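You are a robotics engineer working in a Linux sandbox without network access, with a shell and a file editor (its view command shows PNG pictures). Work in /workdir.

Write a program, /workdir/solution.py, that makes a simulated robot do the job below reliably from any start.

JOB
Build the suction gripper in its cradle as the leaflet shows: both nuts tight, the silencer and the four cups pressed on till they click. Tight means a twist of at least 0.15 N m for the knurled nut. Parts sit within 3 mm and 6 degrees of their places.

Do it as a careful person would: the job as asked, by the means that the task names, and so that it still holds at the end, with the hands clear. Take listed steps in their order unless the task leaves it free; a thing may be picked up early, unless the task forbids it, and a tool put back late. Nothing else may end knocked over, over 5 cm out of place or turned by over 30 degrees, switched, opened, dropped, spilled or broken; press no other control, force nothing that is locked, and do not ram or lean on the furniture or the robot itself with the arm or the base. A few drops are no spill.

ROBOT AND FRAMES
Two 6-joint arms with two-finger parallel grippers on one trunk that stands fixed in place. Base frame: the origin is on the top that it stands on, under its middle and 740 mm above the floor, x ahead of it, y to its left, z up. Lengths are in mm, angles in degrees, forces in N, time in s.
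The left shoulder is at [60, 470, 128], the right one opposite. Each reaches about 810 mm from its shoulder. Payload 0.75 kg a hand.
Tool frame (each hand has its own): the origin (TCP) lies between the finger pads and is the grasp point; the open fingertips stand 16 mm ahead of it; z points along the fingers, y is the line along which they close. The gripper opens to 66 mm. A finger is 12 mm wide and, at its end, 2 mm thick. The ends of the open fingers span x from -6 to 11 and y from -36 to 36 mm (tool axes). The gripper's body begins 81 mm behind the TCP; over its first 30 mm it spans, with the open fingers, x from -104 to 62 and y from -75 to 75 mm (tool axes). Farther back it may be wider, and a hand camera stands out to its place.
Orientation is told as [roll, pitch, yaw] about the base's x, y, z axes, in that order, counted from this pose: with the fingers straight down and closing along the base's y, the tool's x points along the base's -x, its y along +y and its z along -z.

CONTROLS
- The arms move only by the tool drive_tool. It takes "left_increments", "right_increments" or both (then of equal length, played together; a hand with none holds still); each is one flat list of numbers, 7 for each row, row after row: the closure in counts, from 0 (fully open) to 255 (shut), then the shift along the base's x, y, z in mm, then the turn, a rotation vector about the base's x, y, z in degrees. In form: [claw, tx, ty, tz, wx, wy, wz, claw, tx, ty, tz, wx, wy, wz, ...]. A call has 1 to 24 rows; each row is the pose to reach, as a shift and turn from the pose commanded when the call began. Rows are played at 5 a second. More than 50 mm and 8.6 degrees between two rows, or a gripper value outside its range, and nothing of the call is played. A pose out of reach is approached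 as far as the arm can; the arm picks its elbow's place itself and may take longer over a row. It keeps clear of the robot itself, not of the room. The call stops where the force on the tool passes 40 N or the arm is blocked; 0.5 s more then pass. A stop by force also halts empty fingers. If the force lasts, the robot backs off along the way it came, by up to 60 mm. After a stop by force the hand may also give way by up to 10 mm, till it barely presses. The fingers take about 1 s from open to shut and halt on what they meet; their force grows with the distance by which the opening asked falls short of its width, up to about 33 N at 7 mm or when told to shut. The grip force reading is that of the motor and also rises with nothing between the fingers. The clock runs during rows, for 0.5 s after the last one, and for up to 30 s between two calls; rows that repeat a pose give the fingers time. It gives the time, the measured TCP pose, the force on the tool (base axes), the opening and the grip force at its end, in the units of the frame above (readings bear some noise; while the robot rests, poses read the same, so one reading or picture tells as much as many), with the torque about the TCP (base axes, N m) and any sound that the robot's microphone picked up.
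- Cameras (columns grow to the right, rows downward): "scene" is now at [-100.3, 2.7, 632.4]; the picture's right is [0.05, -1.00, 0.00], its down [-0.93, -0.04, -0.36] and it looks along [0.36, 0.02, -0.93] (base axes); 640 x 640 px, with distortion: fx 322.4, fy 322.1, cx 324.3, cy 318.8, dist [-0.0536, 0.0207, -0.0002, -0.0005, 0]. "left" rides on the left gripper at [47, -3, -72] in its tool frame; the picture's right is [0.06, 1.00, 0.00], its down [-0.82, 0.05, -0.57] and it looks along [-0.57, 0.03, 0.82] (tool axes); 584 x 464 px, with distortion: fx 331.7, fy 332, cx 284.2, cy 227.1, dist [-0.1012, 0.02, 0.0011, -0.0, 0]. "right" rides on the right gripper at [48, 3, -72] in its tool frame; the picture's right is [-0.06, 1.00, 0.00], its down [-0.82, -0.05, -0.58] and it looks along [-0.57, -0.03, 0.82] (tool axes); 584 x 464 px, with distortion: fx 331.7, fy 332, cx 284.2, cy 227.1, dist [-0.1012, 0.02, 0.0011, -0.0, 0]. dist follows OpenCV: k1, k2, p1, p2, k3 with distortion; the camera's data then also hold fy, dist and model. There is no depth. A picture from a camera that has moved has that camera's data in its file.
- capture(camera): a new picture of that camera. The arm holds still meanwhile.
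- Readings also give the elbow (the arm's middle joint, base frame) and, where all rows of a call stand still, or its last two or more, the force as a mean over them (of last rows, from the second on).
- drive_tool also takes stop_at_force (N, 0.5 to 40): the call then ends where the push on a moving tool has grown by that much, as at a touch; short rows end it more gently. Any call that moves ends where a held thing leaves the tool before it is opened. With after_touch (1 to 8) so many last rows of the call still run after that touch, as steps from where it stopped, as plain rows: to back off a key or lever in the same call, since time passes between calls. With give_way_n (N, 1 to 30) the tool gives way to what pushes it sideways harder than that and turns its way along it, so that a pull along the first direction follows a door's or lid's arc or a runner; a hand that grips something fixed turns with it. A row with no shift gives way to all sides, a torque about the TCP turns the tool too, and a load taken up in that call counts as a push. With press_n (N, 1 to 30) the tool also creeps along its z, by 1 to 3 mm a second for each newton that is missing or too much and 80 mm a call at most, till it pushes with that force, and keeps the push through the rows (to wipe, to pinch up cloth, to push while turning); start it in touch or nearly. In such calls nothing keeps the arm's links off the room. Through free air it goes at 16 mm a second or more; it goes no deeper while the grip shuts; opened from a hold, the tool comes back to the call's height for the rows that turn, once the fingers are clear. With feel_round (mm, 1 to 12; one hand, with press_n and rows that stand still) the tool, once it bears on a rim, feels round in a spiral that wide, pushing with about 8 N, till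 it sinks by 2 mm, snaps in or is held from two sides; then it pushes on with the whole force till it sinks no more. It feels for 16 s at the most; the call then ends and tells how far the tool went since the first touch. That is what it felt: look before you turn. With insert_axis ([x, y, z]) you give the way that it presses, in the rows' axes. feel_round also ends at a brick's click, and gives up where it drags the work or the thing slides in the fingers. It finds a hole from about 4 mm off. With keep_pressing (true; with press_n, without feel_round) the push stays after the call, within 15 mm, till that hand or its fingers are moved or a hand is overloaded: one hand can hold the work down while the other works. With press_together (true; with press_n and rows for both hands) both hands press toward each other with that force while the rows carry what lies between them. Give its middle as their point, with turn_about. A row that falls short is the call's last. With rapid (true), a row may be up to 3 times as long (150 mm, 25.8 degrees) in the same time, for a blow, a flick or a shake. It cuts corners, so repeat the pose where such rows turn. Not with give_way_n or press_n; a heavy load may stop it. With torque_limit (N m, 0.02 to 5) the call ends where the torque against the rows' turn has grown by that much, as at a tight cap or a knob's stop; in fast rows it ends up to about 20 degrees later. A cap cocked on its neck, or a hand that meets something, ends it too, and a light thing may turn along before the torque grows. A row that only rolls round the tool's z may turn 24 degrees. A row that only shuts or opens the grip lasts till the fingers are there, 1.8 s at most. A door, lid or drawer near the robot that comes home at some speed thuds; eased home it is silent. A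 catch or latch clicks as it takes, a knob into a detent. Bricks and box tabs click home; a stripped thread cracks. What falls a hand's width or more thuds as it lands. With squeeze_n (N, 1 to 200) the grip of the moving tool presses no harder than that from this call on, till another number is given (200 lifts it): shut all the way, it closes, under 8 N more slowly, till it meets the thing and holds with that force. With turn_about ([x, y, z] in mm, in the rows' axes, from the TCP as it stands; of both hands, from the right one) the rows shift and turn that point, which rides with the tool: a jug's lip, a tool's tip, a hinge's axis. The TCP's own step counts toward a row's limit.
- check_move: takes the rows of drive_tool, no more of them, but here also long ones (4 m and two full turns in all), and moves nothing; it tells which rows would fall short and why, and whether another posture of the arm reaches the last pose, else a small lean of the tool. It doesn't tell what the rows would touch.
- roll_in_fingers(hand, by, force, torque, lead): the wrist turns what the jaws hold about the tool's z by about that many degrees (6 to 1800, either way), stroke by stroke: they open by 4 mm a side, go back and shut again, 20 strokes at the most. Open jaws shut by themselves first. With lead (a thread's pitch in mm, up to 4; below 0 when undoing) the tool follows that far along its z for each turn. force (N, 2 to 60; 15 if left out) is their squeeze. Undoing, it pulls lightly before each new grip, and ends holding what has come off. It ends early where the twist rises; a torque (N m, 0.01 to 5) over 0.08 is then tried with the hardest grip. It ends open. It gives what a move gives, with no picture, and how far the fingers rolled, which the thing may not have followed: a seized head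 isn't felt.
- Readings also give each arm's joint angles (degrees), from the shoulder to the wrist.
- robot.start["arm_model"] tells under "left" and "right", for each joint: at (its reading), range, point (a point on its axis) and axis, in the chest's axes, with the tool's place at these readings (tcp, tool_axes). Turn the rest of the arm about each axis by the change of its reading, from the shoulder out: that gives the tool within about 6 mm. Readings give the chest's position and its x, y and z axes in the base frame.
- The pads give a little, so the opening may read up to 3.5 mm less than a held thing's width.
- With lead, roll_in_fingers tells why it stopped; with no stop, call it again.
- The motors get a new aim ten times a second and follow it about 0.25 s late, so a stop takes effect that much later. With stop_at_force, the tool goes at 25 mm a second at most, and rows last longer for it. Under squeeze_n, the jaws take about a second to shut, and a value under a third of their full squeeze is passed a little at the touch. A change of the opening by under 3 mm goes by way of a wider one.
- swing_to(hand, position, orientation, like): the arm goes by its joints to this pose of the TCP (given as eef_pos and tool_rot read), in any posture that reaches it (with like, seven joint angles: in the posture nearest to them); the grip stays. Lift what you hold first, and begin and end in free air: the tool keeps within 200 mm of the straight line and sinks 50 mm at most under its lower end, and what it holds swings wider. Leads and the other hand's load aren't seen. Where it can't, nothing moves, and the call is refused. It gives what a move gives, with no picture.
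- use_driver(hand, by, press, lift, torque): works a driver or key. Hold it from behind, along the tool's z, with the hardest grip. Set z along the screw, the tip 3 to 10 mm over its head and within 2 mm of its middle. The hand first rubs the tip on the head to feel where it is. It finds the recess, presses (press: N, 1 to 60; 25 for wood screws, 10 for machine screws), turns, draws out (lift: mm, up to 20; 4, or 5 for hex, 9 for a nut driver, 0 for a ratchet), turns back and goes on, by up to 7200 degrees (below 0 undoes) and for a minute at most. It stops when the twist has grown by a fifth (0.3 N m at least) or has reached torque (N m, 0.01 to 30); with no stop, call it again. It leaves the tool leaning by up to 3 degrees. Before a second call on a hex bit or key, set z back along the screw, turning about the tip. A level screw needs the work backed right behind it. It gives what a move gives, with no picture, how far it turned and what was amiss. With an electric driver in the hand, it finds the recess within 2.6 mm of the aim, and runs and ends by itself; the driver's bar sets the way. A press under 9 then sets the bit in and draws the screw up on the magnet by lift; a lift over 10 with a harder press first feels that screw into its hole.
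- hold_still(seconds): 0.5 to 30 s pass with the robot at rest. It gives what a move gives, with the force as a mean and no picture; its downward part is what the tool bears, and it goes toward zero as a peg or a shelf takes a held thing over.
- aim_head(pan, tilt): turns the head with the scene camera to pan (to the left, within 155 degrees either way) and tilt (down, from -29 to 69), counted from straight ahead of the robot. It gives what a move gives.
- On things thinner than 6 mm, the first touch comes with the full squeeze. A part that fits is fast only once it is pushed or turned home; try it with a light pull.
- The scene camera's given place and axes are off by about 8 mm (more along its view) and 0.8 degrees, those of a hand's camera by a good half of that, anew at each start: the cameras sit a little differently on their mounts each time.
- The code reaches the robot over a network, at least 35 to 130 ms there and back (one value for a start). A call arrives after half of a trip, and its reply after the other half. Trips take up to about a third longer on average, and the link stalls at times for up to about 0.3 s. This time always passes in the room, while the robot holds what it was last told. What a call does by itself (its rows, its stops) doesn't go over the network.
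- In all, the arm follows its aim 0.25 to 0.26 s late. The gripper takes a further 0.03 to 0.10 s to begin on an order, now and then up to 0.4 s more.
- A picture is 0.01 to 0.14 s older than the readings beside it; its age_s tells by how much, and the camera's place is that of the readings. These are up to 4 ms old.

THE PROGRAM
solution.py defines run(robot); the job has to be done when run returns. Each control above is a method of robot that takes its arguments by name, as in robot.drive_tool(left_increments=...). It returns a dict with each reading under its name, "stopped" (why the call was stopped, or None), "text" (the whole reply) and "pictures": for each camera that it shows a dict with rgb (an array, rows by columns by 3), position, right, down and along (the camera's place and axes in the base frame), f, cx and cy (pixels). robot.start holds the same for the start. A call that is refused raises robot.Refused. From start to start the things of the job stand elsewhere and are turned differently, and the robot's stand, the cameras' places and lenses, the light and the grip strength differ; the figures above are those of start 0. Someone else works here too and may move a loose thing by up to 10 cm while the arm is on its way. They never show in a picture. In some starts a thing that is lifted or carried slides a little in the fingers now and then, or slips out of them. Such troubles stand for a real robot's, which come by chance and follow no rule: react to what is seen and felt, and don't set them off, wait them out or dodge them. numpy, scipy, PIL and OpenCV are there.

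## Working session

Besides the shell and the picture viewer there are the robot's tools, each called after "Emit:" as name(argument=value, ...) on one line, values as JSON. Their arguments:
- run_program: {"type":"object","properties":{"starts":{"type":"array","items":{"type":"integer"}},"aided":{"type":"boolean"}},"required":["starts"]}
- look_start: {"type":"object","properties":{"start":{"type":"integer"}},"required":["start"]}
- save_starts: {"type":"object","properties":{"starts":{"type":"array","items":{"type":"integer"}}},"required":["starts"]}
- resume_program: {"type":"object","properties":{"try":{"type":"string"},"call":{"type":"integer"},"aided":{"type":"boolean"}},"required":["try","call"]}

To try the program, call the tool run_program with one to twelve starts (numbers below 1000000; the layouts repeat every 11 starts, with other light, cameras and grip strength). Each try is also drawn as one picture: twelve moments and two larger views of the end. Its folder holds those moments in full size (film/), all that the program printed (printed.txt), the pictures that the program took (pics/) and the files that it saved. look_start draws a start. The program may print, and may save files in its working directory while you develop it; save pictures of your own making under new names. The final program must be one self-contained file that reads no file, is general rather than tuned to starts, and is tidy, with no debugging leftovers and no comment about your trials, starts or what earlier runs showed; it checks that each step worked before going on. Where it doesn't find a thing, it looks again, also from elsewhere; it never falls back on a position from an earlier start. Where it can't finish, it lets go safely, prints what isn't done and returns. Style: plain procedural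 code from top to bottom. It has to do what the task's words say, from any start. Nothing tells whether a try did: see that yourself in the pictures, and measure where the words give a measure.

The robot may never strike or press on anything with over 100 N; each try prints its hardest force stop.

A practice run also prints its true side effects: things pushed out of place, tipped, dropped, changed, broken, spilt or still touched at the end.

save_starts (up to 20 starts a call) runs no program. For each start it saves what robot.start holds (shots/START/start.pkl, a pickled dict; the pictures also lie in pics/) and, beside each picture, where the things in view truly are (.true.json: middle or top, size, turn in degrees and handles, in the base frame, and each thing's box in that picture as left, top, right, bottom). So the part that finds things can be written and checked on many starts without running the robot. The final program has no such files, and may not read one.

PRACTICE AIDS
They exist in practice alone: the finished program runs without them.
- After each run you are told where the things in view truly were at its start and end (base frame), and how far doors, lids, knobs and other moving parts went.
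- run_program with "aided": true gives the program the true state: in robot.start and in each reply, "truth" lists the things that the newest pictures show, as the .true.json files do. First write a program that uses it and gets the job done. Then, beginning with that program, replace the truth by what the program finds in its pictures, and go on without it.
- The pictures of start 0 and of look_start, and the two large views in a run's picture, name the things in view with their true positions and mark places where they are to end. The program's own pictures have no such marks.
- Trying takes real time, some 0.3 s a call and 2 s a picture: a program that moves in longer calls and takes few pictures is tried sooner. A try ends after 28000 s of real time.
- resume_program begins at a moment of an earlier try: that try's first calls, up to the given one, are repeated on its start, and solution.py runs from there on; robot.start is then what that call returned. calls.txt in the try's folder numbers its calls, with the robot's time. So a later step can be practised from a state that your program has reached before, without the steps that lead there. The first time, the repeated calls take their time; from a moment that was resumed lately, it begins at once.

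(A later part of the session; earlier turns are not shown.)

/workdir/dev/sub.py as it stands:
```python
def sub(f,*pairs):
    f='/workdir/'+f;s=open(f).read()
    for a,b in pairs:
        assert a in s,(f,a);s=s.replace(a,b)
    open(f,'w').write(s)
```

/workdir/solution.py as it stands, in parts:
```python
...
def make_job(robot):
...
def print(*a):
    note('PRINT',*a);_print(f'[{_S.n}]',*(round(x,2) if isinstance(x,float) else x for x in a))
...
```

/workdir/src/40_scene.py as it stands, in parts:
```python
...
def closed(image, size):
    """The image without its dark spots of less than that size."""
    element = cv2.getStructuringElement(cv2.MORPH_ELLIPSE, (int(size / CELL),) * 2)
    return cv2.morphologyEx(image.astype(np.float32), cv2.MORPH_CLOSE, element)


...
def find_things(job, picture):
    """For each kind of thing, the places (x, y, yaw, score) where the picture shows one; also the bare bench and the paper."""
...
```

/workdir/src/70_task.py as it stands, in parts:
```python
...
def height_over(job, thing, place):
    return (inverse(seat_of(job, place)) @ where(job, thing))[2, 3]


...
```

```bash
cd /workdir && PYTHONPATH=dev python3 -c "
from sub import sub
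sub('src/70_task.py',('if seen and height_over(job, thing, place) < 2:','if seen and height_over(job, thing, place) < 2.5:'))
" && grep -n "< 2.5" src/70_task.py && cat src/*.py > solution.py && python3 -c "import solution; print('ok')" && python3 -m pyflakes solution.py; grep -n -i -E "truth|open\(|note|debug|start [0-9]|trial|imwrite|pickle" solution.py; cat src/10_base.py src/20_shapes.py src/30_belief.py
```

```text
296:        if seen and height_over(job, thing, place) < 2.5:
ok
"""Builds the suction gripper in its cradle, in the order of the leaflet.

The scene camera finds the parts roughly. The hand cameras then fit edge models of the parts, and one
Kalman filter learns from those fits both where the parts are and how the arms' readings are off.
Lengths are in mm, angles in degrees, poses are 4 x 4 matrices in the base frame.
"""
from itertools import combinations, product
from types import SimpleNamespace

import cv2
import numpy as np
from scipy import ndimage
from scipy.spatial import ConvexHull
from scipy.spatial.transform import Rotation

inverse = np.linalg.inv
norm = np.linalg.norm


class Trouble(Exception):
    """A step did not work out."""


# ---------------------------------------------------------------- geometry

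FINGERS_DOWN = np.diag([-1.0, 1.0, -1.0])


def turn(vector):
    return cv2.Rodrigues(np.radians(np.array(vector, float)))[0]


def pose(position=(0, 0, 0), axes=np.eye(3)):
    result = np.eye(4)
    result[:3, :3] = axes
    result[:3, 3] = position
    return result


def twist(six):
    return pose(six[:3], turn(six[3:]))


def level(x, y, z, yaw):
    return twist([x, y, z, 0, 0, yaw])


def hand_down(x, y, z, yaw):
    return level(x, y, z, yaw) @ pose(axes=FINGERS_DOWN)


def apply(frame, points):
    return np.asarray(points, float) @ frame[:3, :3].T + frame[:3, 3]


def difference(goal, start):
    """Shift and rotation vector, in the base's axes, that lead from start to goal."""
    rotation = Rotation.from_matrix(goal[:3, :3] @ start[:3, :3].T)
    return np.r_[goal[:3, 3] - start[:3, 3], rotation.as_rotvec(degrees=True)]


def heading(vector):
    return np.degrees(np.arctan2(vector[1], vector[0]))


def yaw_of(frame):
    return heading(frame[:, 1]) - 90


def tilt_of(frame):
    return np.degrees(np.arccos(np.clip(frame[2, 2], -1, 1)))


def wrap(angle, period=360):
    return (angle + period / 2) % period - period / 2


def steps(reach, step):
    count = int(reach / step)
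    return np.arange(-count, count + 1) * step


# ---------------------------------------------------------------- cameras

def camera_pose(picture):
    axes = np.column_stack([picture["right"], picture["down"], picture["along"]])
    return pose(picture["position"], Rotation.from_matrix(axes).as_matrix())


def project(picture, points):
    """Pixels of points that are given in the camera's frame."""
    depth = np.maximum(points[..., 2], 1.0)
    x, y = points[..., 0] / depth, points[..., 1] / depth
    k1, k2, p1, p2, k3 = picture.get("dist", np.zeros(5))
    r2 = np.minimum(x * x + y * y, 3.0)
    radial = 1 + r2 * (k1 + r2 * (k2 + r2 * k3))
    u = x * radial + 2 * p1 * x * y + p2 * (r2 + 2 * x * x)
    v = y * radial + p1 * (r2 + 2 * y * y) + 2 * p2 * x * y
    return np.stack([u * picture["f"] + picture["cx"], v * picture.get("fy", picture["f"]) + picture["cy"]], -1)


def sample(image, pixels, border=cv2.BORDER_REPLICATE):
    return cv2.remap(image, np.clip(pixels, -9999, 9999).astype(np.float32), None, cv2.INTER_LINEAR, borderMode=border)


def blur(image, sigma):
    return cv2.GaussianBlur(image.astype(np.float32), (0, 0), sigma)


# ---------------------------------------------------------------- shapes of the things

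# A shape is a set of convex solids, which hide what lies behind them, and a set of edge samples.
# An edge sample is a row: point (3), tangent (3), cue, and whether it counts only as part of the outline.
# The cue tells what the picture has more of on the tangent's left.
DARK, LIGHT, EITHER, BLUE, RED, BRASS = range(6)

# Round parts: (radius, height) from the foot up.
PROFILES = {
    "stem": [(6.5, 0), (7, 0.5), (7, 8.8), (7, 9), (5, 9), (5, 37), (4.2, 40), (3, 40), (3, 45), (2.3, 47)],
    "cup": [(8, 0), (8, 9.7), (11, 13.4), (7.7, 17.5), (12.5, 23.5), (12.5, 23.9)],
    "nut": [(7.5, 0), (7.5, 10.2), (11.8, 10.2), (11.8, 19.2), (11.1, 20)],
    "silencer": [(9, 0), (9, 6), (8, 6), (8, 28.7), (6.8, 30)],
}
CUES = {"stem": BRASS, "cup": RED, "nut": DARK, "silencer": EITHER}
BORES = [(x, y) for x in (-68, 68) for y in (-17.5, 17.5)]
STUDS = [(-30, 0), (30, 0)]
PLATE_HOLES = [(x, y, 5.55) for x, y in BORES] + [(x, y, 3.62) for x, y in STUDS] + [(0, 0, 6.26)]
BODY_UNDERSIDE, BODY_TOP, BORE_DEPTH, STUD_TOP, NIPPLE_TOP = 24.0, 40.0, 9.0, 52.5, 55.0
PLATE_THICKNESS = 6.0
# How much of a part its holder or its seat hides.
SUNK = {"stem": BORE_DEPTH - 0.25}
CRADLE_BED, CRADLE_RIM = 36.0, 44.0
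FINGERTIP = 16.0


def edge_rows(points, tangents, cue, outline):
    count = len(points)
    return np.column_stack([points, np.broadcast_to(tangents, (count, 3)), np.full(count, cue), np.full(count, outline)])


def ring(x, y, z, radius, cue, outline=False, count=None):
    angles = np.linspace(0, 2 * np.pi, count or int(8 + 3 * abs(radius)), endpoint=False)
    c, s = np.cos(angles), np.sin(angles)
    return edge_rows(np.column_stack([x + radius * c, y + radius * s, z + 0 * c]), np.column_stack([-s, c, 0 * c]), cue, outline)


def line(start, end, cue, outline=False, spacing=4.0):
    span = np.subtract(end, start)
    count = max(1, round(norm(span) / spacing))
    return edge_rows(start + (np.arange(count)[:, None] + 0.5) / count * span, span / norm(span), cue, outline)


def rectangle(xs, ys, z, cue, outline=False):
    corners = [(xs[0], ys[0], z), (xs[1], ys[0], z), (xs[1], ys[1], z), (xs[0], ys[1], z)]
    return np.vstack([line(corners[i - 1], corners[i], cue, outline) for i in range(4)])


def solid(corners):
    corners = np.array(corners, float)
    centre = (corners.min(0) + corners.max(0)) / 2
    return SimpleNamespace(faces=np.unique(ConvexHull(corners).equations.round(5), axis=0), corners=corners,
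                           centre=centre, radius=norm(corners - centre, axis=1).max())


def block(xs, ys, zs):
    return solid(list(product(xs, ys, zs)))


def turned_solids(x, y, profile):
    return [solid(np.vstack([ring(x, y, z, radius, DARK, count=20)[:, :3] for radius, z in ends]))
            for ends in zip(profile, profile[1:]) if ends[1][1] - ends[0][1] > 0.1]


def make_shape(solids, edges, profile=(), cue=EITHER):
    return SimpleNamespace(solids=solids, edges=np.vstack(edges), profile=profile, cue=cue)


def turned_shape(kind):
    profile, cue = PROFILES[kind], CUES[kind]
    edges = [ring(0, 0, z, radius, cue, outline=True) for radius, z in profile]
    if kind == "nut":
        edges += [ring(0, 0, 19.5, 3.3, DARK), ring(0, 0, 0, -3.3, DARK)]
    if kind == "silencer":
        edges[1:3] = ring(0, 0, 6, 9, LIGHT), ring(0, 0, 28.8, 8, LIGHT)
    return make_shape(turned_solids(0, 0, profile), edges, profile, cue)


def flanks(shape, eye):
    """The edge samples along which the sight from the eye grazes a round part."""
    found = []
    for (r0, z0), (r1, z1) in zip(shape.profile, shape.profile[1:]):
        cosine = (r0 + (r1 - r0) / max(z1 - z0, 1) * (eye[2] - z0)) / max(norm(eye[:2]), 1e-6)
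        if z1 - z0 > 1.5 and abs(cosine) < 1:
            for angle in np.arctan2(eye[1], eye[0]) + np.arccos(cosine) * np.array([-1, 1]):
                c, s = np.cos(angle), np.sin(angle)
                found.append(line((r0 * c, r0 * s, z0), (r1 * c, r1 * s, z1), shape.cue, True, 2.0))
    return found


def body_shape():
    solids = [block((-80, 80), (-27, 27), (BODY_UNDERSIDE, BODY_TOP))]
    solids += turned_solids(0, 0, [(30, 0), (30, BODY_UNDERSIDE)])
    solids += turned_solids(0, 0, [(5.6, BODY_TOP), (5.6, BODY_TOP + 6), (4, BODY_TOP + 6), (4, NIPPLE_TOP)])
    for x, y in STUDS:
        solids += turned_solids(x, y, [(3, BODY_TOP), (3, STUD_TOP)])
    edges = [rectangle((-79.75, 79.75), (-26.8, 26.8), BODY_TOP, BLUE)]
    return make_shape(solids, edges + [ring(x, y, BODY_TOP, 7.25, DARK) for x, y in BORES])


def plate_shape():
    edges = [rectangle((-79.75, 79.75), (-26.8, 26.8), PLATE_THICKNESS, EITHER)]
    edges += [ring(x, y, PLATE_THICKNESS, radius, DARK) for x, y, radius in PLATE_HOLES]
    return make_shape([block((-80, 80), (-27, 27), (0, PLATE_THICKNESS))], edges)


def cradle_shape():
    solids = [block((-99.4, 99.4), (-44.8, 44.8), (0, 7.3))]
    edges = [rectangle((-99.4, 99.4), (-44.8, 44.8), z, DARK, outline=True) for z in (0, 7.3)]
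    for xs in ((58, 89.9), (-89.9, -58)):
        solids.append(block(xs, (-35.9, 35.9), (7.3, CRADLE_RIM)))
        edges.append(rectangle(xs, (-35.9, 35.9), CRADLE_RIM, DARK, outline=True))
    return make_shape(solids, edges + [ring(x, y, 11.8, 4, LIGHT, count=12) for x in (-30, 30) for y in (-37.1, 37.1)])


def holder_shape():
    return make_shape([block((-89, 89), (-21, 21), (0, 14))], [rectangle((-89, 89), (-21, 21), 14, DARK)])


def finger_shape(opening):
    solids, edges = [], []
    for side in (-1, 1):
        def at(x, y, z):
            return x, side * (y + opening / 2), z

        solids.append(solid([at(x, y, FINGERTIP) for x in (-1, 8.8) for y in (0, 1.9)]
                            + [at(x, y, -55) for x in (-26.8, 22.9) for y in (7.1, 33.6)]))
        solids.append(solid([at(x, y, z) for x in (-20, 23) for y in (6, 60) for z in (-60, -33)]))
        for start, end in (((8, -0.07, 16), (1, -0.07, 16)), ((-2.52, 0.29, 12), (-21.32, 5.61, -40)),
                           ((14.9, 15.68, -15), (9.54, 3.57, 12))):
            edges.append(line(*(at(*start), at(*end))[::side], DARK, spacing=1.6))
    return make_shape(solids, edges)


SHAPES = {kind: turned_shape(kind) for kind in PROFILES}
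SHAPES.update(body=body_shape(), plate=plate_shape(), cradle=cradle_shape(), holder=holder_shape())


def crossed(solids, eye, points, margin=0.0, beyond=1.0):
    """Whether the sight from the eye to each point meets a solid; beyond > 1 carries it on past the point."""
    rays = points - eye
    met = np.zeros(len(points), bool)
    for body in solids:
        near = norm(np.cross(rays, body.centre - eye), axis=1) < (body.radius + 2) * norm(rays, axis=1)
        room = margin - body.faces[:, :3] @ eye - body.faces[:, 3]
        rate = rays[near] @ body.faces[:, :3].T
        rate[abs(rate) < 1e-9] = 1e-9
        enter = np.where(rate < 0, room / rate, 0).max(1, initial=0)
        leave = np.where(rate > 0, room / rate, beyond).min(1, initial=beyond)
        met[near] |= enter < leave
    return met


# ---------------------------------------------------------------- the arms' kinematics

JOINTS = [0, 1, 3, 4, 5, 6]


def chain(arm, joints):
    """The tool's pose at these joint angles, with a point on each joint's axis and that axis."""
    frame, points, axes = arm.chest, [], []
    for point, axis, angle in zip(arm.points, arm.axes, joints - arm.model_joints):
        points.append(apply(frame, point))
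        axes.append(frame[:3, :3] @ axis)
        rotation = turn(axis * angle)
        frame = frame @ pose(point - rotation @ point, rotation)
    return frame @ arm.model_tool, np.array(points), np.array(axes)


def forward(arm, joints):
    return chain(arm, joints)[0]


def jacobian(arm, joints, point=(0, 0, 0)):
    """Shift of a point of the tool, and the tool's turn, for a degree of each joint."""
    tool, points, axes = chain(arm, joints)
    return np.vstack([np.radians(np.cross(axes, apply(tool, point) - points)).T, axes.T])


def solve_joints(arm, goal, seed):
    joints = np.array(seed, float)
    for _ in range(40):
        error = difference(goal, forward(arm, joints))
        if abs(error).max() < 0.002:
            return joints
        change = np.linalg.lstsq(jacobian(arm, joints), error, rcond=1e-4)[0]
        joints += change * min(1, 20 / abs(change).max())
    raise Trouble("a pose is out of the arm's reach")


# ---------------------------------------------------------------- what is known, and how well

JOINT_DOUBT = [0.8, 0.8, 0.8, 2.5, 2.0, 2.5]
MOUNT_DOUBT = [3.0, 3.0, 4.0, 0.5, 0.5, 0.5]
SCENE_DOUBT = [7.0, 7.0, 12.0, 0.7, 0.7, 0.7]
READING_NOISE = [0.025, 0.03, 0.035, 0.05, 0.05, 0.06]


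def add_unknowns(job, doubts):
    slot = np.arange(len(doubts)) + len(job.mean)
    job.mean = np.r_[job.mean, np.zeros(len(doubts))]
    job.cov = np.pad(job.cov, (0, len(doubts)))
    add_doubt(job, slot, doubts)
    return slot


def add_doubt(job, slot, doubts):
    job.cov[slot, slot] += np.square(doubts)


def reset_unknowns(job, slot, doubts):
    job.mean[slot] = job.cov[slot, :] = job.cov[:, slot] = 0
    add_doubt(job, slot, doubts)


def where(job, thing, state=None):
    """The true pose of a thing, or of an arm's tool, as far as it is known."""
    state = job.mean if state is None else state
    if thing is None:
        return np.eye(4)
    if thing.kind == "arm":
        return forward(thing, thing.joints + state[thing.slot] + state[thing.noise_slot])
    return where(job, thing.carrier, state) @ thing.pivot @ twist(state[thing.slot]) @ thing.from_pivot


def eye_pose(job, arm, state=None):
    state = job.mean if state is None else state
    return where(job, arm, state) @ arm.mount @ twist(state[arm.mount_slot])


def believe(job, thing, at, doubts, carrier=None, pivot=None):
    """Take a thing to be at that pose from now on, riding on its carrier, with doubts in the pivot's axes."""
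    pivot = at if pivot is None else pivot
    thing.carrier, thing.pivot, thing.from_pivot = carrier, inverse(where(job, carrier)) @ pivot, inverse(pivot) @ at
    reset_unknowns(job, thing.slot, doubts)


def add_thing(job, kind, at, doubts):
    slot = job.spare_slots.pop() if job.spare_slots else add_unknowns(job, doubts)
    thing = SimpleNamespace(kind=kind, shape=SHAPES[kind], slot=slot, sunk=SUNK.get(kind, 0), fitted=False)
    believe(job, thing, at, doubts)
    job.things.append(thing)
    return thing


def forget(job, thing):
    job.things = [other for other in job.things if other is not thing]
    job.spare_slots.append(thing.slot)


def loose(job, kind):
    return [thing for thing in job.things if thing.kind == kind and not thing.fitted]


def fitted(job, kind):
    return [thing for thing in job.things if thing.kind == kind and thing.fitted]


def lose_track(job, kind):
    """The loose things of this kind may have been moved or have fallen, so they have to be found anew."""
    job.upset.add(kind)
    for thing in loose(job, kind):
        forget(job, thing)


def unknowns_of(thing):
    if thing is None:
        return []
    if thing.kind == "arm":
        return [*thing.slot, *thing.noise_slot, *thing.mount_slot]
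    return [*thing.slot, *unknowns_of(thing.carrier)]


def take_readings(job, reply):
    """Keep each arm's joint angles, as they best agree with both the pose and the angles read."""
    for arm in job.arms:
        turned = Rotation.from_euler("xyz", reply[f"{arm.side}_tool_rot"], degrees=True).as_matrix()
        read = pose(reply[f"{arm.side}_eef_pos"], turned @ FINGERS_DOWN)
        joints = np.array(reply[f"{arm.side}_joint angles"], float)[JOINTS]
        weights = 1 / np.array([0.15, 0.15, 0.15, 0.07, 0.07, 0.07] + [0.04] * 6)
        rows = np.vstack([jacobian(arm, joints), np.eye(6)]) * weights[:, None]
        errors = np.r_[difference(read, forward(arm, joints)), np.zeros(6)] * weights
        joints += np.linalg.lstsq(rows, errors, rcond=None)[0]
        # The errors of the readings change a little with the posture.
        add_doubt(job, arm.slot, np.full(6, 0.007 * np.sqrt(max(abs(joints - arm.joints)[:3].max() - 1, 0))))
        arm.joints = joints
        arm.opening = reply[f"{arm.side}_width"]
        arm.force = np.array(reply[f"{arm.side}_wrist_force"])
        arm.twist = reply[f"{arm.side}_ft_torque"][2]


def make_arm(job, side):
    start = job.robot.start
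    model = start["arm_model"][side]
    axes = np.array(model["axis"])[JOINTS]
    joints = np.array(model["at"])[JOINTS]
    arm = SimpleNamespace(
        kind="arm", side=side, chest=pose(np.round(start["chest position"])), points=np.array(model["point"])[JOINTS],
        axes=axes / norm(axes, axis=1)[:, None], limits=np.array(model["range"])[JOINTS], model_joints=joints,
        model_tool=pose(model["tcp"], Rotation.from_matrix(np.transpose(model["tool_axes"])).as_matrix()),
        joints=joints, aim=joints, claw=0.0, held=None, sunk=-np.inf, studied=False,
        slot=add_unknowns(job, JOINT_DOUBT), noise_slot=add_unknowns(job, READING_NOISE), mount_slot=add_unknowns(job, MOUNT_DOUBT))
    arm.shoulder = apply(arm.chest, arm.points[1])
    arm.sign = np.sign(arm.shoulder[1])
    arm.roll_axis = arm.chest[:3, :3] @ arm.model_tool[:3, 2]
    arm.mount = inverse(forward(arm, joints)) @ camera_pose(start["pictures"][side])
    return arm


def make_job(robot):
    job = SimpleNamespace(robot=robot, mean=np.zeros(0), cov=np.zeros((0, 0)), spare_slots=[], things=[], places=[], misses=[],
                          upset=set(), heard="", swing=0)
    job.arms = [make_arm(job, side) for side in ("left", "right")]
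    job.scene_slot = add_unknowns(job, SCENE_DOUBT)
    take_readings(job, robot.start)
    return job
python3.13: No module named pyflakes
```

```bash
cd /workdir && cat src/40_scene.py src/45_survey.py src/50_look.py
```

```text
# ---------------------------------------------------------------- survey by the scene camera

CELL = 2.0
MAP_X, MAP_Y = np.meshgrid(np.arange(-220, 461, CELL), np.arange(-520, 521, CELL), indexing="ij")


def top_view(picture, height):
    """The picture redrawn as a map of the level at that height."""
    points = np.stack([MAP_X, MAP_Y, np.full_like(MAP_X, height)], -1)
    pixels = project(picture, apply(inverse(camera_pose(picture)), points))
    return sample(picture["rgb"].astype(np.float32), pixels, cv2.BORDER_CONSTANT) + 4


def grown(mask, distance):
    return ndimage.distance_transform_edt(~mask) * CELL <= distance


def hull(mask):
    filled = np.zeros(mask.shape, np.uint8)
    if mask.any():
        cv2.fillConvexPoly(filled, cv2.convexHull(cv2.findNonZero(mask.astype(np.uint8))), 1)
    return filled > 0


def find_bench(picture):
    """The bench top's colour over the map, where it is bare, and the printed paper on it, whose drawings look like parts."""
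    view = np.log(blur(top_view(picture, 0), 1.2))
    slope = norm(np.gradient(blur(view, 1.0), axis=(0, 1)), axis=(0, 3))
    middle = (abs(MAP_X - 110) < 190) & (abs(MAP_Y) < 350)
    x, y = (MAP_X - 110) / 300, MAP_Y / 300
    terms = np.stack([np.ones_like(x), x, y, x * x, x * y, y * y], -1)
    colour = np.median(view[middle & (slope < 0.02)], axis=0)
    for tolerance in (0.25, 0.2, 0.15, 0.15):
        off = view - colour
        plain = (abs(off.mean(-1)) < tolerance) & (np.ptp(off, axis=-1) < tolerance / 2) & (slope < 0.03) & middle
        colour = terms @ np.linalg.solve(terms[plain].T @ terms[plain] + np.diag([1e-6] * 3 + [100] * 3),
                                         terms[plain].T @ view[plain])
    smooth = (abs(off.mean(-1)) < 0.4) & (np.ptp(off, axis=-1) < 0.12) & (slope < 0.025)
    labels, count = ndimage.label(ndimage.binary_opening(smooth, iterations=3))
    bare = (labels > 0) & (np.bincount(labels[plain], minlength=count + 1)[labels] * CELL ** 2 > 9000)

    pale = (off.min(-1) > -0.12) & ~grown(bare, 5)
    sheets = ndimage.binary_fill_holes(~grown(~grown(pale, 20), 20) & ~bare)
    labels, count = ndimage.label(grown(~grown(~sheets, 48), 48))
    paper = np.zeros_like(bare)
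    for label in range(1, count + 1):
        inner = ~grown(labels != label, 10)
        if (slope[inner] > 0.05).mean() > 0.15 and (inner[0].any() or inner[-1].any() or inner.sum() * CELL ** 2 > 40000):
            paper |= hull(grown(labels == label, 25) & sheets)
    return np.exp(colour), bare, paper


def disc(radius, x=0.0, y=0.0):
    return lambda u, v: np.hypot(u - x, v - y) - radius


def oblong(half_length, half_width):
    return lambda u, v: np.maximum(abs(u) - half_length, abs(v) - half_width)


def mean_over(image, figure, band=(-999, 0), yaw=0.0):
    """At each cell, the image's mean in a band of distances from the edge of a figure laid there."""
    x, y = np.meshgrid(steps(126, CELL), steps(126, CELL), indexing="ij")
    c, s = np.cos(np.radians(yaw)), np.sin(np.radians(yaw))
    distance = figure(c * x + s * y, c * y - s * x)
    kernel = ((distance > band[0]) & (distance <= band[1])).astype(np.float32)
    margin = int((126 - np.maximum(abs(x), abs(y))[kernel > 0].max()) / CELL)
    kernel = kernel[margin:len(kernel) - margin, margin:len(kernel) - margin]
    return cv2.filter2D(image.astype(np.float32), -1, kernel / kernel.sum())


def peaks(score_at, allowed, least, apart, yaws=(0.0,)):
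    """The best places (x, y, yaw, score) of a score map that depends on the yaw, best first."""
    scores = np.array([score_at(yaw) for yaw in yaws])
    best = np.where(allowed, scores.max(0), -np.inf)
    found = []
    while best.max() > least and len(found) < 8:
        i, j = np.unravel_index(best.argmax(), best.shape)
        found.append((MAP_X[i, j], MAP_Y[i, j], yaws[scores[:, i, j].argmax()], best[i, j]))
        best[np.hypot(MAP_X - MAP_X[i, j], MAP_Y - MAP_Y[i, j]) < apart] = -np.inf
    return found


def covered_by(figure, places):
    mask = np.zeros(MAP_X.shape, bool)
    for x, y, yaw, _ in places:
        local = apply(inverse(level(x, y, 0, yaw)), np.stack([MAP_X, MAP_Y, 0 * MAP_X], -1))
        mask |= figure(local[..., 0], local[..., 1]) < 0
    return mask


def closed(image, size):
    """The image without its dark spots of less than that size."""
    element = cv2.getStructuringElement(cv2.MORPH_ELLIPSE, (int(size / CELL),) * 2)
    return cv2.morphologyEx(image.astype(np.float32), cv2.MORPH_CLOSE, element)


def ramp(values, low, high):
    return np.clip((values - low) / (high - low), 0, 1)


def spots(image, inner, outer, full):
    """How clearly the image is higher on a ring about each cell than on a wider one, on all sides."""
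    drops = []
    for angle in np.radians(np.arange(0, 360, 22.5)):
        near, far = (ndimage.shift(image, np.array([np.cos(angle), np.sin(angle)]) * radius / CELL, order=1)
                     for radius in (inner, outer))
        drops.append(np.clip((near - far) / full, -0.3, 1))
    return np.sort(drops, axis=0)[:10].mean(0)


def find_things(job, picture):
    """For each kind of thing, the places (x, y, yaw, score) where the picture shows one; also the bare bench and the paper."""
    colour, bare, paper = find_bench(picture)
    low, high = top_view(picture, 18) / colour, top_view(picture, 32) / colour
    free = grown(hull(bare), 15) & ~paper & (abs(MAP_X - 120) < 270) & (abs(MAP_Y) < 410)
    free &= ~covered_by(disc(60), [(0, 0, 0, 0)]) & ~covered_by(disc(100), [(*arm.shoulder[:2], 0, 0) for arm in job.arms])
    red, green, blue = np.moveaxis(high, -1, 0)
    blueness = ramp((blue - red) / (blue + red), 0.1, 0.25)
    redness = ramp((red - green) / (red + green), 0.15, 0.3)
    brass = ramp(np.minimum(red, green) - blue, 0.05, 0.2) * (1 - redness)
    shade = np.log(blur(low.max(-1), 0.7))
    dark = ramp(shade, -0.1, -0.5)
    dark_side = ramp(blur(shade, 4) - shade, -0.08, 0.08)
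    yaws = np.arange(0, 180, 4.0)
    found = {}

    def stands_out(image, figure, inside=(-999, 0)):
        return lambda yaw: mean_over(image, figure, inside, yaw) - mean_over(image, figure, (2, 11), yaw)

    found["body"] = peaks(stands_out(blueness, oblong(81, 28)), free, 0.5, 100, yaws)[:1]
    cradle, black = oblong(97, 45), dark - 3 * (blueness + redness + brass)
    found["cradle"] = peaks(lambda yaw: stands_out(dark_side, cradle, (-10, -2))(yaw) + mean_over(black, cradle, yaw=yaw) - 1,
                            free, 0.25, 100, yaws)[:2]
    free &= ~covered_by(oblong(84, 32), found["body"]) & ~covered_by(cradle, found["cradle"][:1])

    filled = cv2.morphologyEx(low.mean(-1), cv2.MORPH_CLOSE, cv2.getStructuringElement(cv2.MORPH_ELLIPSE, (11, 11)))
    pits = ramp(1 - low.mean(-1) / filled, 0.05, 0.3)
    metal = ramp(filled, 0.6, 0.8) * ramp(np.ptp(low, axis=-1) / filled, 0.35, 0.2)

    def holes(u, v):
        return np.min([disc(radius - 1, x, y)(u, v) for x, y, radius in PLATE_HOLES], axis=0)

    def face(u, v):
        return np.maximum(oblong(77, 24)(u, v), 5 - holes(u, v))

    found["plate"] = peaks(lambda yaw: mean_over(pits, holes, yaw=yaw) + mean_over(metal - pits, face, yaw=yaw) - 1,
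                           free, 0.5, 100, np.arange(0, 180, 3.0))[:1]
    free &= ~covered_by(oblong(83, 30), found["plate"])

    found["cup"] = peaks(lambda _: spots(redness, 7, 20, 1), free, 0.45, 22)
    found["stem"] = peaks(lambda _: spots(blur(brass, 2), 2, 23, 0.6), free & ~covered_by(disc(17), found["cup"]), 0.25, 30)
    found["holder"] = peaks(stands_out(np.maximum(dark, np.maximum(redness, brass)), oblong(88, 22)),
                            free & ~covered_by(oblong(100, 50), found["body"]), 0.45, 60, yaws)[:2]
    free &= ~covered_by(disc(20), found["cup"] + found["stem"][:4]) & ~covered_by(disc(52), found["body"])
    found["nut"] = peaks(lambda _: spots(-shade, 8, 19, 0.45), free & ~covered_by(oblong(88, 20), found["holder"]), 0.45, 24)
    light = np.maximum(np.log(blur(high.min(-1), 0.7)), -0.08)
    found["silencer"] = peaks(lambda _: spots(light, 4, 15, 0.3), free, 0.15, 24)
    return found, bare, paper


# For each kind: how many there are, the height of its foot where it is laid out, and the height of the map it is found on.
STOCK = {"cradle": (1, 0, 18), "body": (1, 0, 32), "plate": (1, 16, 18), "holder": (2, 0, 18), "stem": (4, 6, 32),
         "cup": (4, 8, 32), "nut": (2, 0, 18), "silencer": (1, 0, 32)}


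def misses_near(job, spot):
    return sum(norm(miss - spot[:2]) < 25 for miss in job.misses)


def add_sightings(job, kind, found):
    """Add as many of the things found as are unaccounted for; a place where a close look showed none counts for less."""
    count, foot, _ = STOCK[kind]
    count -= sum(thing.kind == kind for thing in job.things)
    lean = 0.6 if kind in ("stem", "cup") else 0.1
    return [add_thing(job, kind, level(x, y, foot, yaw), [3.5, 3.5, 0.15, lean, lean, 0 if kind in PROFILES else 2.5])
            for x, y, yaw, _ in sorted(found[kind], key=lambda spot: -spot[3] * 0.6 ** misses_near(job, spot))[:count]]


def tie_to_scene_camera(job, picture, thing):
    """Let the place of a thing in the scene picture follow what is known, and will be learnt, of that camera's error."""
    at, height = where(job, thing), STOCK[thing.kind][2]
    ray = apply(inverse(camera_pose(picture)), [*at[:2, 3], height])
    slopes = np.eye(len(job.mean))
    for index, error in zip(job.scene_slot, np.eye(6)):
        eye = camera_pose(picture) @ twist(error)
        direction = eye[:3, :3] @ ray
        slopes[thing.slot[:2], index] = apply(inverse(at), eye[:3, 3] + direction * (height - eye[2, 3]) / direction[2])[:2]
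    job.mean, job.cov = slopes @ job.mean, slopes @ job.cov @ slopes.T


def fixture_points(job, paper):
    """Points on the camera's post, on the arms' bases and on the leaflet, which slopes up from its near edge."""
    points = [ring(-0.16 * z, 0, z, 48 if z < 30 else 28, DARK, count=16)[:, :3] for z in range(0, 400, 20)]
    for arm in job.arms:
        points += [ring(*arm.shoulder[:2], z, 95 if z < 30 else 60, DARK, count=30)[:, :3] for z in range(10, 180, 20)]
    rise = np.minimum(1.4 * ndimage.distance_transform_edt(grown(paper, 10)) * CELL, 270)[::5, ::5]
    points.append(np.stack([MAP_X[::5, ::5], MAP_Y[::5, ::5], rise], -1)[rise > 0])
    return np.vstack(points)


def survey(job, pan):
    """Replace what is known of the loose things, and of the room on the bench, by what the scene camera shows now."""
    take_readings(job, job.robot.aim_head(pan=pan, tilt=68))
    picture = job.robot.capture(camera="scene")["pictures"]["scene"]
    found, bare, paper = find_things(job, picture)
    for thing in job.things:
        if not thing.fitted and thing.carrier is None:
            forget(job, thing)
    for kind in STOCK:
        for thing in add_sightings(job, kind, found):
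            tie_to_scene_camera(job, picture, thing)
    job.fixtures = fixture_points(job, paper)
    job.clear_spots = np.stack([MAP_X, MAP_Y], -1)[::10, ::10][~grown(~bare, 25)[::10, ::10]]


# ---------------------------------------------------------------- close looks by the hand cameras

# How a held part may have moved in the fingers (slid down, or slid and swung), and the merit it must gain by that.
SLIDES = [([1, 0.1, 5, 0.1, 0.3, 0], 0.07), ([3, 0.3, 5, 1, 8, 0], 0.3)]
MODEL_ERROR = 0.15
NO_FIT = SimpleNamespace(share=0.0, merit=0.0)


def take_view(job, arm):
    picture = job.robot.capture(camera=arm.side)["pictures"][arm.side]
    red, green, blue = cv2.split(blur(picture["rgb"], 0.7))
    light = (red + green + blue) / 3
    arm.shape = finger_shape(arm.opening)
    return SimpleNamespace(arm=arm, picture=picture, cues=[-light, light, light, blue - red, red - green, red - blue])


def to_pixels(job, view, thing, points, state):
    return project(view.picture, apply(inverse(eye_pose(job, view.arm, state)) @ where(job, thing, state), points))


def visible_edges(job, view, thing, state):
    """The thing's edge samples that the view should show, with their pixels and their normals in the picture."""
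    at, eye = where(job, thing, state), eye_pose(job, view.arm, state)[:3, 3]
    local_eye, solids = apply(inverse(at), eye), [body for body in thing.shape.solids if body.centre[2] > thing.sunk]
    edges = np.vstack([thing.shape.edges, *flanks(thing.shape, local_eye)])
    edges = edges[edges[:, 2] >= thing.sunk]
    if tilt_of(at) > 60:
        # A face is light only while it looks up.
        edges[edges[:, 6] == LIGHT, 6] = DARK
    points = edges[:, :3]
    leftward = np.cross(edges[:, 3:6], points - local_eye)
    leftward *= 0.3 / (norm(leftward, axis=1)[:, None] + 1e-9)
    left, right = (crossed(solids, local_eye, points + side * leftward, beyond=9) for side in (1, -1))
    outline = edges[:, 7] > 0
    edges[outline & right, 3:6] *= -1
    shown = ~outline | (left != right)
    if thing.kind != "arm":
        shown &= ~crossed(solids, local_eye, points, margin=-0.25)
    for other in job.things + [view.arm]:
        back = inverse(where(job, other, state))
        if other is not thing and (other is view.arm or norm(apply(back, at[:3, 3])) < 150):
            margin = 0.6 if other is view.arm or other.kind in PROFILES else -0.8
            shown &= ~crossed(other.shape.solids, apply(back, eye), apply(back @ at, points), margin)
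    pixels = to_pixels(job, view, thing, points, state)
    along = to_pixels(job, view, thing, points + 0.05 * edges[:, 3:6], state) - pixels
    normals = along[:, ::-1] * [1, -1] / (norm(along, axis=1)[:, None] + 1e-12)
    shown &= ((pixels > 4) & (pixels < np.array(view.cues[0].shape[::-1]) - 5)).all(1)
    leeway = np.hypot(0.6, MODEL_ERROR * view.picture["f"] / norm(points - local_eye, axis=1))
    return SimpleNamespace(thing=thing, points=points[shown], cues=edges[shown, 6].astype(int), pixels=pixels[shown],
                           normals=normals[shown], leeway=leeway[shown])


def pixel_slopes(job, view, edges, state):
    """How the pixels of the edge samples move with each unknown."""
    slopes = np.zeros((*edges.pixels.shape, len(state)))
    for index in set(unknowns_of(view.arm) + unknowns_of(edges.thing)):
        nudged = state.copy()
        nudged[index] += 0.01
        slopes[..., index] = (to_pixels(job, view, edges.thing, edges.points, nudged) - edges.pixels) / 0.01
    return slopes


def nearest_edges(view, edges, reach):
    """For each sample, how far along its normal the picture has such an edge, and how clear that is."""
    offsets = steps(reach + 1, 0.5)
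    spots_along = edges.pixels[:, None] + offsets[None, :, None] * edges.normals[:, None]
    sideways = (edges.normals[:, ::-1] * [1, -1])[:, None]
    rise = np.zeros((len(edges.cues), len(offsets) - 2))
    for cue in set(edges.cues):
        rows = edges.cues == cue
        values = sum(sample(view.cues[cue], spots_along[rows] + k * sideways[rows]) for k in (-1, 0, 1)) / 3
        change = values[:, 2:] - values[:, :-2]
        rise[rows] = abs(change) if cue == EITHER else change
    crest = (rise[:, 1:-1] >= rise[:, :-2]) & (rise[:, 1:-1] > rise[:, 2:])
    merit = np.where(crest, np.minimum(rise[:, 1:-1], 25), 0) * np.exp(-0.5 * (offsets[2:-2] / reach) ** 2)
    best = merit.argmax(1)
    before, top, after = (rise[np.arange(len(best)), best + k] for k in range(3))
    between = np.clip(0.25 * (before - after) / np.minimum(before - 2 * top + after, -1e-6), -0.5, 0.5)
    return offsets[best + 2] + between, np.where(merit.max(1) > 0, ramp(top, 1.2, 7), 0)


def likely_states(job, view, thing, count=4):
    """Search the range of the doubts for the states in which the thing's edges best meet the picture's."""
    edges = visible_edges(job, view, thing, job.mean)
    if len(edges.cues) < 8:
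        return []
    values, vectors = np.linalg.eigh(job.cov)
    root = vectors * np.sqrt(np.maximum(values, 0))
    motion = pixel_slopes(job, view, edges, job.mean) @ root
    _, sizes, modes = np.linalg.svd(np.einsum("nc,nck->nk", edges.normals, motion), full_matrices=False)
    sizes = sizes[:6] * np.sqrt(2 / len(edges.cues))
    if sizes[0] < 1:
        return [(job.mean, 4.0)]
    step = 2.0
    while np.prod(2 * np.floor(3.2 * sizes / step) + 1) > 30000:
        step *= 1.1
    grid = np.array(list(product(*(steps(3.2, step / max(size, 1e-6)) for size in sizes))))
    grid = grid[norm(grid, axis=1) < 3.8]
    score = -0.004 * (grid ** 2).sum(1)
    chosen = np.unique(np.linspace(0, len(edges.cues) - 1, 110).astype(int))
    for cue in set(edges.cues[chosen]):
        rows = chosen[edges.cues[chosen] == cue]
        slope = np.stack(np.gradient(blur(view.cues[cue], step / 2))[::-1], -1)
        slope /= norm(slope, axis=-1, keepdims=True) + 6 / step
        shifts = np.einsum("nck,gk->gnc", motion[rows] @ modes[:6].T, grid, optimize=True)
        met = sample(slope, edges.pixels[rows] + shifts, cv2.BORDER_CONSTANT)
        across = (met * edges.normals[rows]).sum(-1)
        aslant = abs((met[..., ::-1] * edges.normals[rows] * [1, -1]).sum(-1))
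        score += np.maximum((abs(across) if cue == EITHER else across) - aslant, 0).sum(1) / len(chosen)
    states = []
    while len(states) < count and np.isfinite(score).any():
        best = grid[score.argmax()]
        states.append((job.mean + root @ modes[:6].T @ best, 2 + 1.3 * step))
        score[norm((grid - best) * sizes, axis=1) < 2.5 * step] = -np.inf
    return states


def fit_edges(job, view, thing, state, reach):
    """An iterated Kalman update by the thing's edges. Its merit is the share of edges met, less its surprise."""
    expected = max(len(visible_edges(job, view, thing, job.mean).cues), 20)
    for reach in [*np.geomspace(reach, 2.0, 5), 2.0]:
        edges = visible_edges(job, view, thing, state)
        if len(edges.cues) < 8:
            return NO_FIT
        offsets, clarity = nearest_edges(view, edges, reach)
        slopes = np.einsum("nc,nck->nk", edges.normals, pixel_slopes(job, view, edges, state))
        measured, misses = offsets + slopes @ (state - job.mean), offsets
        for tolerance in (reach, reach / 2, reach / 4):
            # Neighbouring samples err alike, so all of them count as a few; blur may also swell the whole outline.
            weights = clarity / (1 + (misses / tolerance) ** 2) * min(4, 200 / len(offsets))
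            swelling = weights / (weights.sum() + 10)
            weighted = (slopes - swelling @ slopes).T * weights
            cov = np.linalg.solve(np.eye(len(state)) + job.cov @ weighted @ slopes, job.cov)
            state = job.mean + cov @ weighted @ measured
            misses = measured - slopes @ (state - job.mean)
            surprise = (state - job.mean) @ weighted @ misses
            misses -= swelling @ misses
    share = np.sum(np.sqrt(clarity) * np.exp(-0.5 * (misses / edges.leeway) ** 2)) / max(len(misses), expected)
    return SimpleNamespace(mean=state, cov=(cov + cov.T) / 2, share=share, merit=share - 0.008 * min(surprise, 30))


def best_fit(job, view, thing):
    best = NO_FIT
    for state, reach in likely_states(job, view, thing):
        best = max(best, fit_edges(job, view, thing, state, reach), key=lambda fit: fit.merit)
        if best.share > 0.8:
            break
    return best


def recognise(job, view, thing):
    """Look for the thing in the view. If it is there, learn from where it shows."""
    best, least = best_fit(job, view, thing), 0.42
    if thing is view.arm.held:
        known, least = job.cov, 0.25
        for doubts, gain in SLIDES:
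            job.cov = known.copy()
            add_doubt(job, thing.slot, doubts)
            slid = best_fit(job, view, thing) if best.merit + gain < 0.9 else best
            best = slid if slid.merit > best.merit + gain else best
        job.cov = known
    if best.merit >= least:
        job.mean, job.cov = best.mean, best.cov
    return best.merit >= least


def look(job, arm, *things):
    """Take a picture with the arm's camera and tell, for each thing, whether it is about where it is believed to be."""
    view = take_view(job, arm)
    seen = [recognise(job, view, thing) for thing in things]
    reset_unknowns(job, arm.noise_slot, READING_NOISE)
    return seen
```

```bash
cd /workdir && cat src/60_move.py
```

```text
# ---------------------------------------------------------------- moving the arms

LANDING_NOISE = np.array([0.07, 0.11, 0.13, 0.09, 0.13, 0.12])
FULL_OPENING, HAND_LENGTH, ARM_LENGTH = 66.0, 200.0, 596.0
LEAST_WRIST_BEND = 14.0
HAND_BODY = [block((-32, 32), (-75, 75), (-200, -81)), block((-104, 0), (-28, 28), (-160, -65)),
             block((0, 62), (-18, 18), (-110, -57))]


def moves_to(arm, aims):
    return [difference(forward(arm, aim), forward(arm, arm.aim)) for aim in aims]


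def rows_for(arm, moves):
    return {f"{arm.side}_increments": [float(value) for move in moves for value in (arm.claw, *move)]}


def drive(job, arm, moves, aim, **options):
    """One call that takes the joints' aim to a new one. Tells whether a limit on the torque ended it."""
    reply = job.robot.drive_tool(**rows_for(arm, moves), **options)
    take_readings(job, reply)
    job.heard += reply.get("heard") or ""
    arm.aim, arm.roll_axis = aim, turn(moves[-1][3:]) @ arm.roll_axis
    if reply["stopped"] or "out of reach" in reply["text"]:
        arm.aim, arm.roll_axis = arm.joints, forward(arm, arm.joints)[:3, 2]
        if arm.held and "left the tool" in str(reply["stopped"]):
            lose_track(job, arm.held.kind)
            arm.held = None
        if "torque grew" not in str(reply["stopped"]):
            raise Trouble(reply["stopped"] or "a pose is out of the arm's reach")
    return bool(reply["stopped"])


def play(job, arm, aims, **options):
    """Drive the arm through these aims for its joints, one a row."""
    for first in range(0, len(aims), 24):
        batch = aims[first:first + 24]
        drive(job, arm, moves_to(arm, batch), batch[-1], **options)


def relax(job, arm):
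    """Take the push off whatever the hand bears on."""
    play(job, arm, np.linspace(arm.aim, arm.joints, 4)[1:])


def joints_for(job, arm, goal):
    """The joint readings at which the tool truly has that pose."""
    swing = easy_yaw(arm, goal)
    seed = [-arm.sign * swing, 10, 110, 0, 60, arm.sign * wrap(yaw_of(goal) - swing)]
    joints = solve_joints(arm, goal, seed) - job.mean[arm.slot]
    if (joints < arm.limits[:, 0] + 2).any() or (joints > arm.limits[:, 1] - 2).any() or joints[4] < LEAST_WRIST_BEND:
        raise Trouble("a pose is out of the arm's reach")
    return joints


def straight_path(arm, start, target, pace):
    """Joint angles that ease the tool along a straight line, by at most pace mm a row."""
    ends = forward(arm, start)[:3, 3], forward(arm, target)[:3, 3]
    turning = max(norm(jacobian(arm, joints)[3:] @ (target - start)) for joints in np.linspace(start, target, 5))
    count = int(2 + 1.6 * max(norm(ends[1] - ends[0]) / pace, turning / 7, abs(target - start).max() / 9))
    path = []
    for share in (1 - np.cos(np.linspace(0, np.pi, count + 1))) / 2:
        between = start + share * (target - start)
        path.append(solve_joints(arm, pose(ends[0] + share * (ends[1] - ends[0]), forward(arm, between)[:3, :3]), between))


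def dead_band(arm, joints):
    """How far short of its aim friction halts each joint; the shoulder's grows with its load."""
    reach = norm(chain(arm, joints)[1][4, :2] - arm.shoulder[:2])
    return np.array([0.08, 0.15 + 0.0014 * reach, 0.25, 0.1, 0.1, 0.1])


def follow(job, arm, path, free=True):
    """Lead the joints along a path, each aim ahead by its dead band, and leave them unloaded at its end."""
    band = dead_band(arm, path[-1])
    leads = band * np.clip(np.diff(path, axis=0) / 0.002, -1, 1)
    aims = list(path[1:] + leads)
    play(job, arm, aims + aims[-1:] * 2 + [path[-1]])
    if free:
        # Where a joint has landed tells where its aim truly is.
        missed = arm.joints - path[-1]
        moved = abs(leads[-1]) > band / 2
        stuck = abs(arm.joints - path[0]) < 0.04
        arm.aim = arm.aim + moved * missed * np.clip(abs(missed) / (6 * LANDING_NOISE) + 0.7 * stuck, 0.35, 1)
        arm.aim = np.clip(arm.aim, arm.joints - band, arm.joints + band)


def glide(job, arm, goal, pace=35.0, free=True):
    follow(job, arm, straight_path(arm, arm.joints, joints_for(job, arm, goal), pace), free)


def settle(job, arm, target, tolerance, point=(0, 0, FINGERTIP)):
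    """Nudge single joints till a point of the tool is as near to where the target would put it as the tolerance asks."""
    for _ in range(14):
        slopes = jacobian(arm, arm.joints, point) / np.array(tolerance)[:, None]
        error = slopes @ (target - arm.joints)
        if abs(error).max() < 1:
            return
        plans = []
        for chosen in (list(chosen) for count in range(1, 7) for chosen in combinations(range(6), count)):
            change = np.zeros(6)
            change[chosen] = np.linalg.lstsq(slopes[:, chosen], error, rcond=None)[0]
            plans.append((2 * norm(error - slopes @ change) ** 2 + norm((slopes * LANDING_NOISE)[:, chosen]) ** 2, change))
        follow(job, arm, np.array([arm.joints, arm.joints + min(plans, key=lambda plan: plan[0])[1]]))


def roll_to(job, arm, yaw, **options):
    """Turn the upright hand about its own axis till its aim has that yaw, or as far as its joint allows."""
    aim = arm.aim.copy()
    aim[5] = np.clip(aim[5] + arm.sign * (yaw - wrap(yaw_of(forward(arm, aim)))), *(arm.limits[5] + [8, -8]))
    angle = arm.sign * (arm.aim - aim)[5]
    moves = np.linspace(0, np.r_[0, 0, 0, angle * arm.roll_axis], int(3 + abs(angle) / 21))[1:]
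    return drive(job, arm, moves, aim, **options)


def roll_freely(job, arm, yaw):
    """Roll the empty hand. It nods if the roll is not quite about its commanded axis, and that tells where this lies."""
    before = arm.joints
    roll_to(job, arm, yaw)
    change = arm.joints - before
    nod = complex(*np.linalg.solve(inverse(jacobian(arm, arm.joints))[3:5, 3:5], change[3:5]))
    swept = 1 - np.exp(-1j * np.radians(arm.sign * change[5]))
    skew = nod * np.conj(swept) / (abs(swept) ** 2 + 0.5)
    arm.roll_axis = turn([skew.real, skew.imag, 0]) @ arm.roll_axis
    arm.aim = np.clip(arm.aim, arm.joints - dead_band(arm, arm.joints), arm.joints + dead_band(arm, arm.joints))


def raised(at, height):
    return pose((0, 0, height)) @ at


def heights(thing, at):
    return apply(at, np.vstack([body.corners for body in thing.shape.solids]))[:, 2]


def within_reach(arm, goal):
    """The pose drawn in toward the shoulder till the elbow need not be quite straight."""
    wrist = apply(goal, (0, 0, -HAND_LENGTH)) - arm.shoulder
    excess = max(1 - np.sqrt(ARM_LENGTH ** 2 - wrist[2] ** 2) / norm(wrist[:2]), 0)
    return pose(-excess * wrist * [1, 1, 0]) @ goal


def clear_height(job, arm):
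    """The tool's height at which the fingers, and what they hold, pass well over all things."""
    hanging = where(job, arm)[2, 3] - heights(arm.held, where(job, arm.held)).min() if arm.held else 0
    tops = [heights(thing, where(job, thing)).max() for thing in job.things if thing is not arm.held]
    return max([NIPPLE_TOP, *tops]) + max(hanging, FINGERTIP) + 20


def route(job, arm, goal):
    """The stops on a way up, across and down to the goal, over all things and well round the camera's post."""
    here, height = where(job, arm), clear_height(job, arm)
    stops = [within_reach(arm, raised(at, max(height - at[2, 3], 0))) for at in (here, goal)]
    between = np.linspace(here[:2, 3], goal[:2, 3], 20)
    if norm(between[0] - between[-1]) > 90 and norm(between, axis=1).min() < 170 and between[:, 0].min() < 70:
        stops.insert(1, pose((130, 220 * arm.sign, height), min(here, goal, key=lambda at: at[0, 3])[:3, :3]))
    return [stop for stop in stops if min(abs(difference(stop, end)).max() for end in (here, goal)) > 8] + [goal]


def travel(job, arm, goal):
    for stop in route(job, arm, goal):
        glide(job, arm, stop)


def park(job, but=None):
    """Move the hands out of the way, and out of the scene camera's view of the work."""
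    for arm in job.arms:
        rest = hand_down(330, arm.shoulder[1], 220, 0)
        if arm is not but and norm(difference(rest, where(job, arm))) > 40:
            travel(job, arm, rest)


def claw_for(opening):
    return 255 * max(1 - opening / FULL_OPENING, 0)


def set_fingers(job, arm, opening, **options):
    arm.claw = claw_for(opening)
    play(job, arm, [arm.aim] * 3, **options)


def gap(solids, points):
    return min((points @ body.faces[:, :3].T + body.faces[:, 3]).max(1).min(initial=99) for body in solids)


def room_for_hand(job, tool, opening, ignored):
    """The gap between the hand at that pose and all else; the less well known fixtures count as nearer."""
    back, solids = inverse(tool), finger_shape(opening).solids + HAND_BODY
    gaps = [gap(solids, apply(back @ where(job, thing), thing.shape.edges[:, :3])) for thing in job.things
            if thing is not ignored and norm(where(job, thing)[:2, 3] - tool[:2, 3]) < 240]
    return min(gaps + [gap(solids, apply(back, job.fixtures)) / 3])


def can_reach(job, arm, goal):
    """Whether the arm can go to that pose and still has some play there."""
    try:
        stops = [arm.joints] + [joints_for(job, arm, stop) for stop in route(job, arm, goal)]
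        legs = [straight_path(arm, start, end, 100) for start, end in zip(stops, stops[1:])]
        aims = [piece[-1] for leg in legs for piece in np.array_split(leg, min(len(leg), 5))]
        aims += [stops[-1] + (0, shoulder, 1.2, 0, 0, 0) for shoulder in (-1, 1)]
        return "fall short" not in job.robot.check_move(**rows_for(arm, moves_to(arm, aims)))["text"]
    except (Trouble, job.robot.Refused):
        return False


def easy_yaw(arm, at):
    return heading(at[:2, 3] - arm.shoulder[:2])


def roomiest(job, arm, tools, opening, ignored):
    """Of these poses of the tool, the one in reach that best unites room for the hand with an easy wrist, if any."""
    def merit(tool):
        return min(room_for_hand(job, tool, opening, ignored), 7) - abs(wrap(yaw_of(tool) - easy_yaw(arm, tool) - job.swing)) / 40

    return next((tool for tool in sorted(tools, key=merit, reverse=True) if can_reach(job, arm, tool)), None)
```

```bash
cd /workdir && python3 - <<'E'
import ast,re
s=open('solution.py').read()
t=ast.parse(s)
names=[]
for n in t.body:
    if isinstance(n,(ast.FunctionDef,ast.ClassDef)): names.append(n.name)
    elif isinstance(n,ast.Assign):
        for x in n.targets:
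            names+= [y.id for y in ast.walk(x) if isinstance(y,ast.Name)]
    elif isinstance(n,(ast.Import,ast.ImportFrom)):
        names+=[a.asname or a.name for a in n.names]
for n in set(names):
    if len(re.findall(r'\b'+n+r'\b',s))<2: print('unused',n)
import builtins
used={y.id for y in ast.walk(t) if isinstance(y,ast.Name) and isinstance(y.ctx,ast.Load)}
stored={y.id for y in ast.walk(t) if isinstance(y,ast.Name) and not isinstance(y.ctx,ast.Load)}|{a.arg for y in ast.walk(t) if isinstance(y,ast.arguments) for a in y.args+y.kwonlyargs+([y.vararg] if y.vararg else [])+([y.kwarg] if y.kwarg else [])}|set(names)|{y.name for y in ast.walk(t) if isinstance(y,(ast.FunctionDef,ast.ExceptHandler))}
print('undefined',used-stored-set(dir(builtins)))
print(len(s.splitlines()), max(map(len,s.splitlines())))
E
cp solution.py dev/final_v1.py; md5sum solution.py
```

```text
unused closed
undefined set()
1594 133
88a378946e6a75ab822bf8c55a030652  solution.py
```

```bash
cd /workdir && PYTHONPATH=dev python3 - <<'E'
from sub import sub
sub('src/40_scene.py',('filled = cv2.morphologyEx(low.mean(-1), cv2.MORPH_CLOSE, cv2.getStructuringElement(cv2.MORPH_ELLIPSE, (11, 11)))','filled = closed(low.mean(-1), 22)'))
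E
cat src/*.py > solution.py && python3 - <<'E'
import pickle, importlib.util, numpy as np
from types import SimpleNamespace
def load(p,n):
    sp=importlib.util.spec_from_file_location(n,p); m=importlib.util.module_from_spec(sp); sp.loader.exec_module(m); return m
a=load('dev/final_v1.py','a'); b=load('solution.py','b')
for s in (0,5,9):
    st=pickle.load(open(f'shots/{s}/start.pkl','rb'))
    out=[]
    for m in (a,b):
        job=m.make_job(SimpleNamespace(start=st))
        out.append(m.find_things(job,st['pictures']['scene'])[0]['plate'])
    print(s,np.round(out,3).tolist())
E
tail -c 200 solution.py; md5sum solution.py
```

```text
0 [[[158.0, -214.0, 93.0, 0.979]], [[158.0, -214.0, 93.0, 0.979]]]
5 [[[22.0, -158.0, 93.0, 0.936]], [[22.0, -158.0, 93.0, 0.936]]]
9 [[[102.0, -258.0, 114.0, 0.991]], [[102.0, -258.0, 114.0, 0.991]]]
    for step in STEPS:
            if not persist(job, do_step, *step):
                break
    if not persist(job, clear_hands):
        print("Not done: the hands are not clear.")
    report(job)
bf2554c725463b09b8cde26eaa34b9a4  solution.py
```

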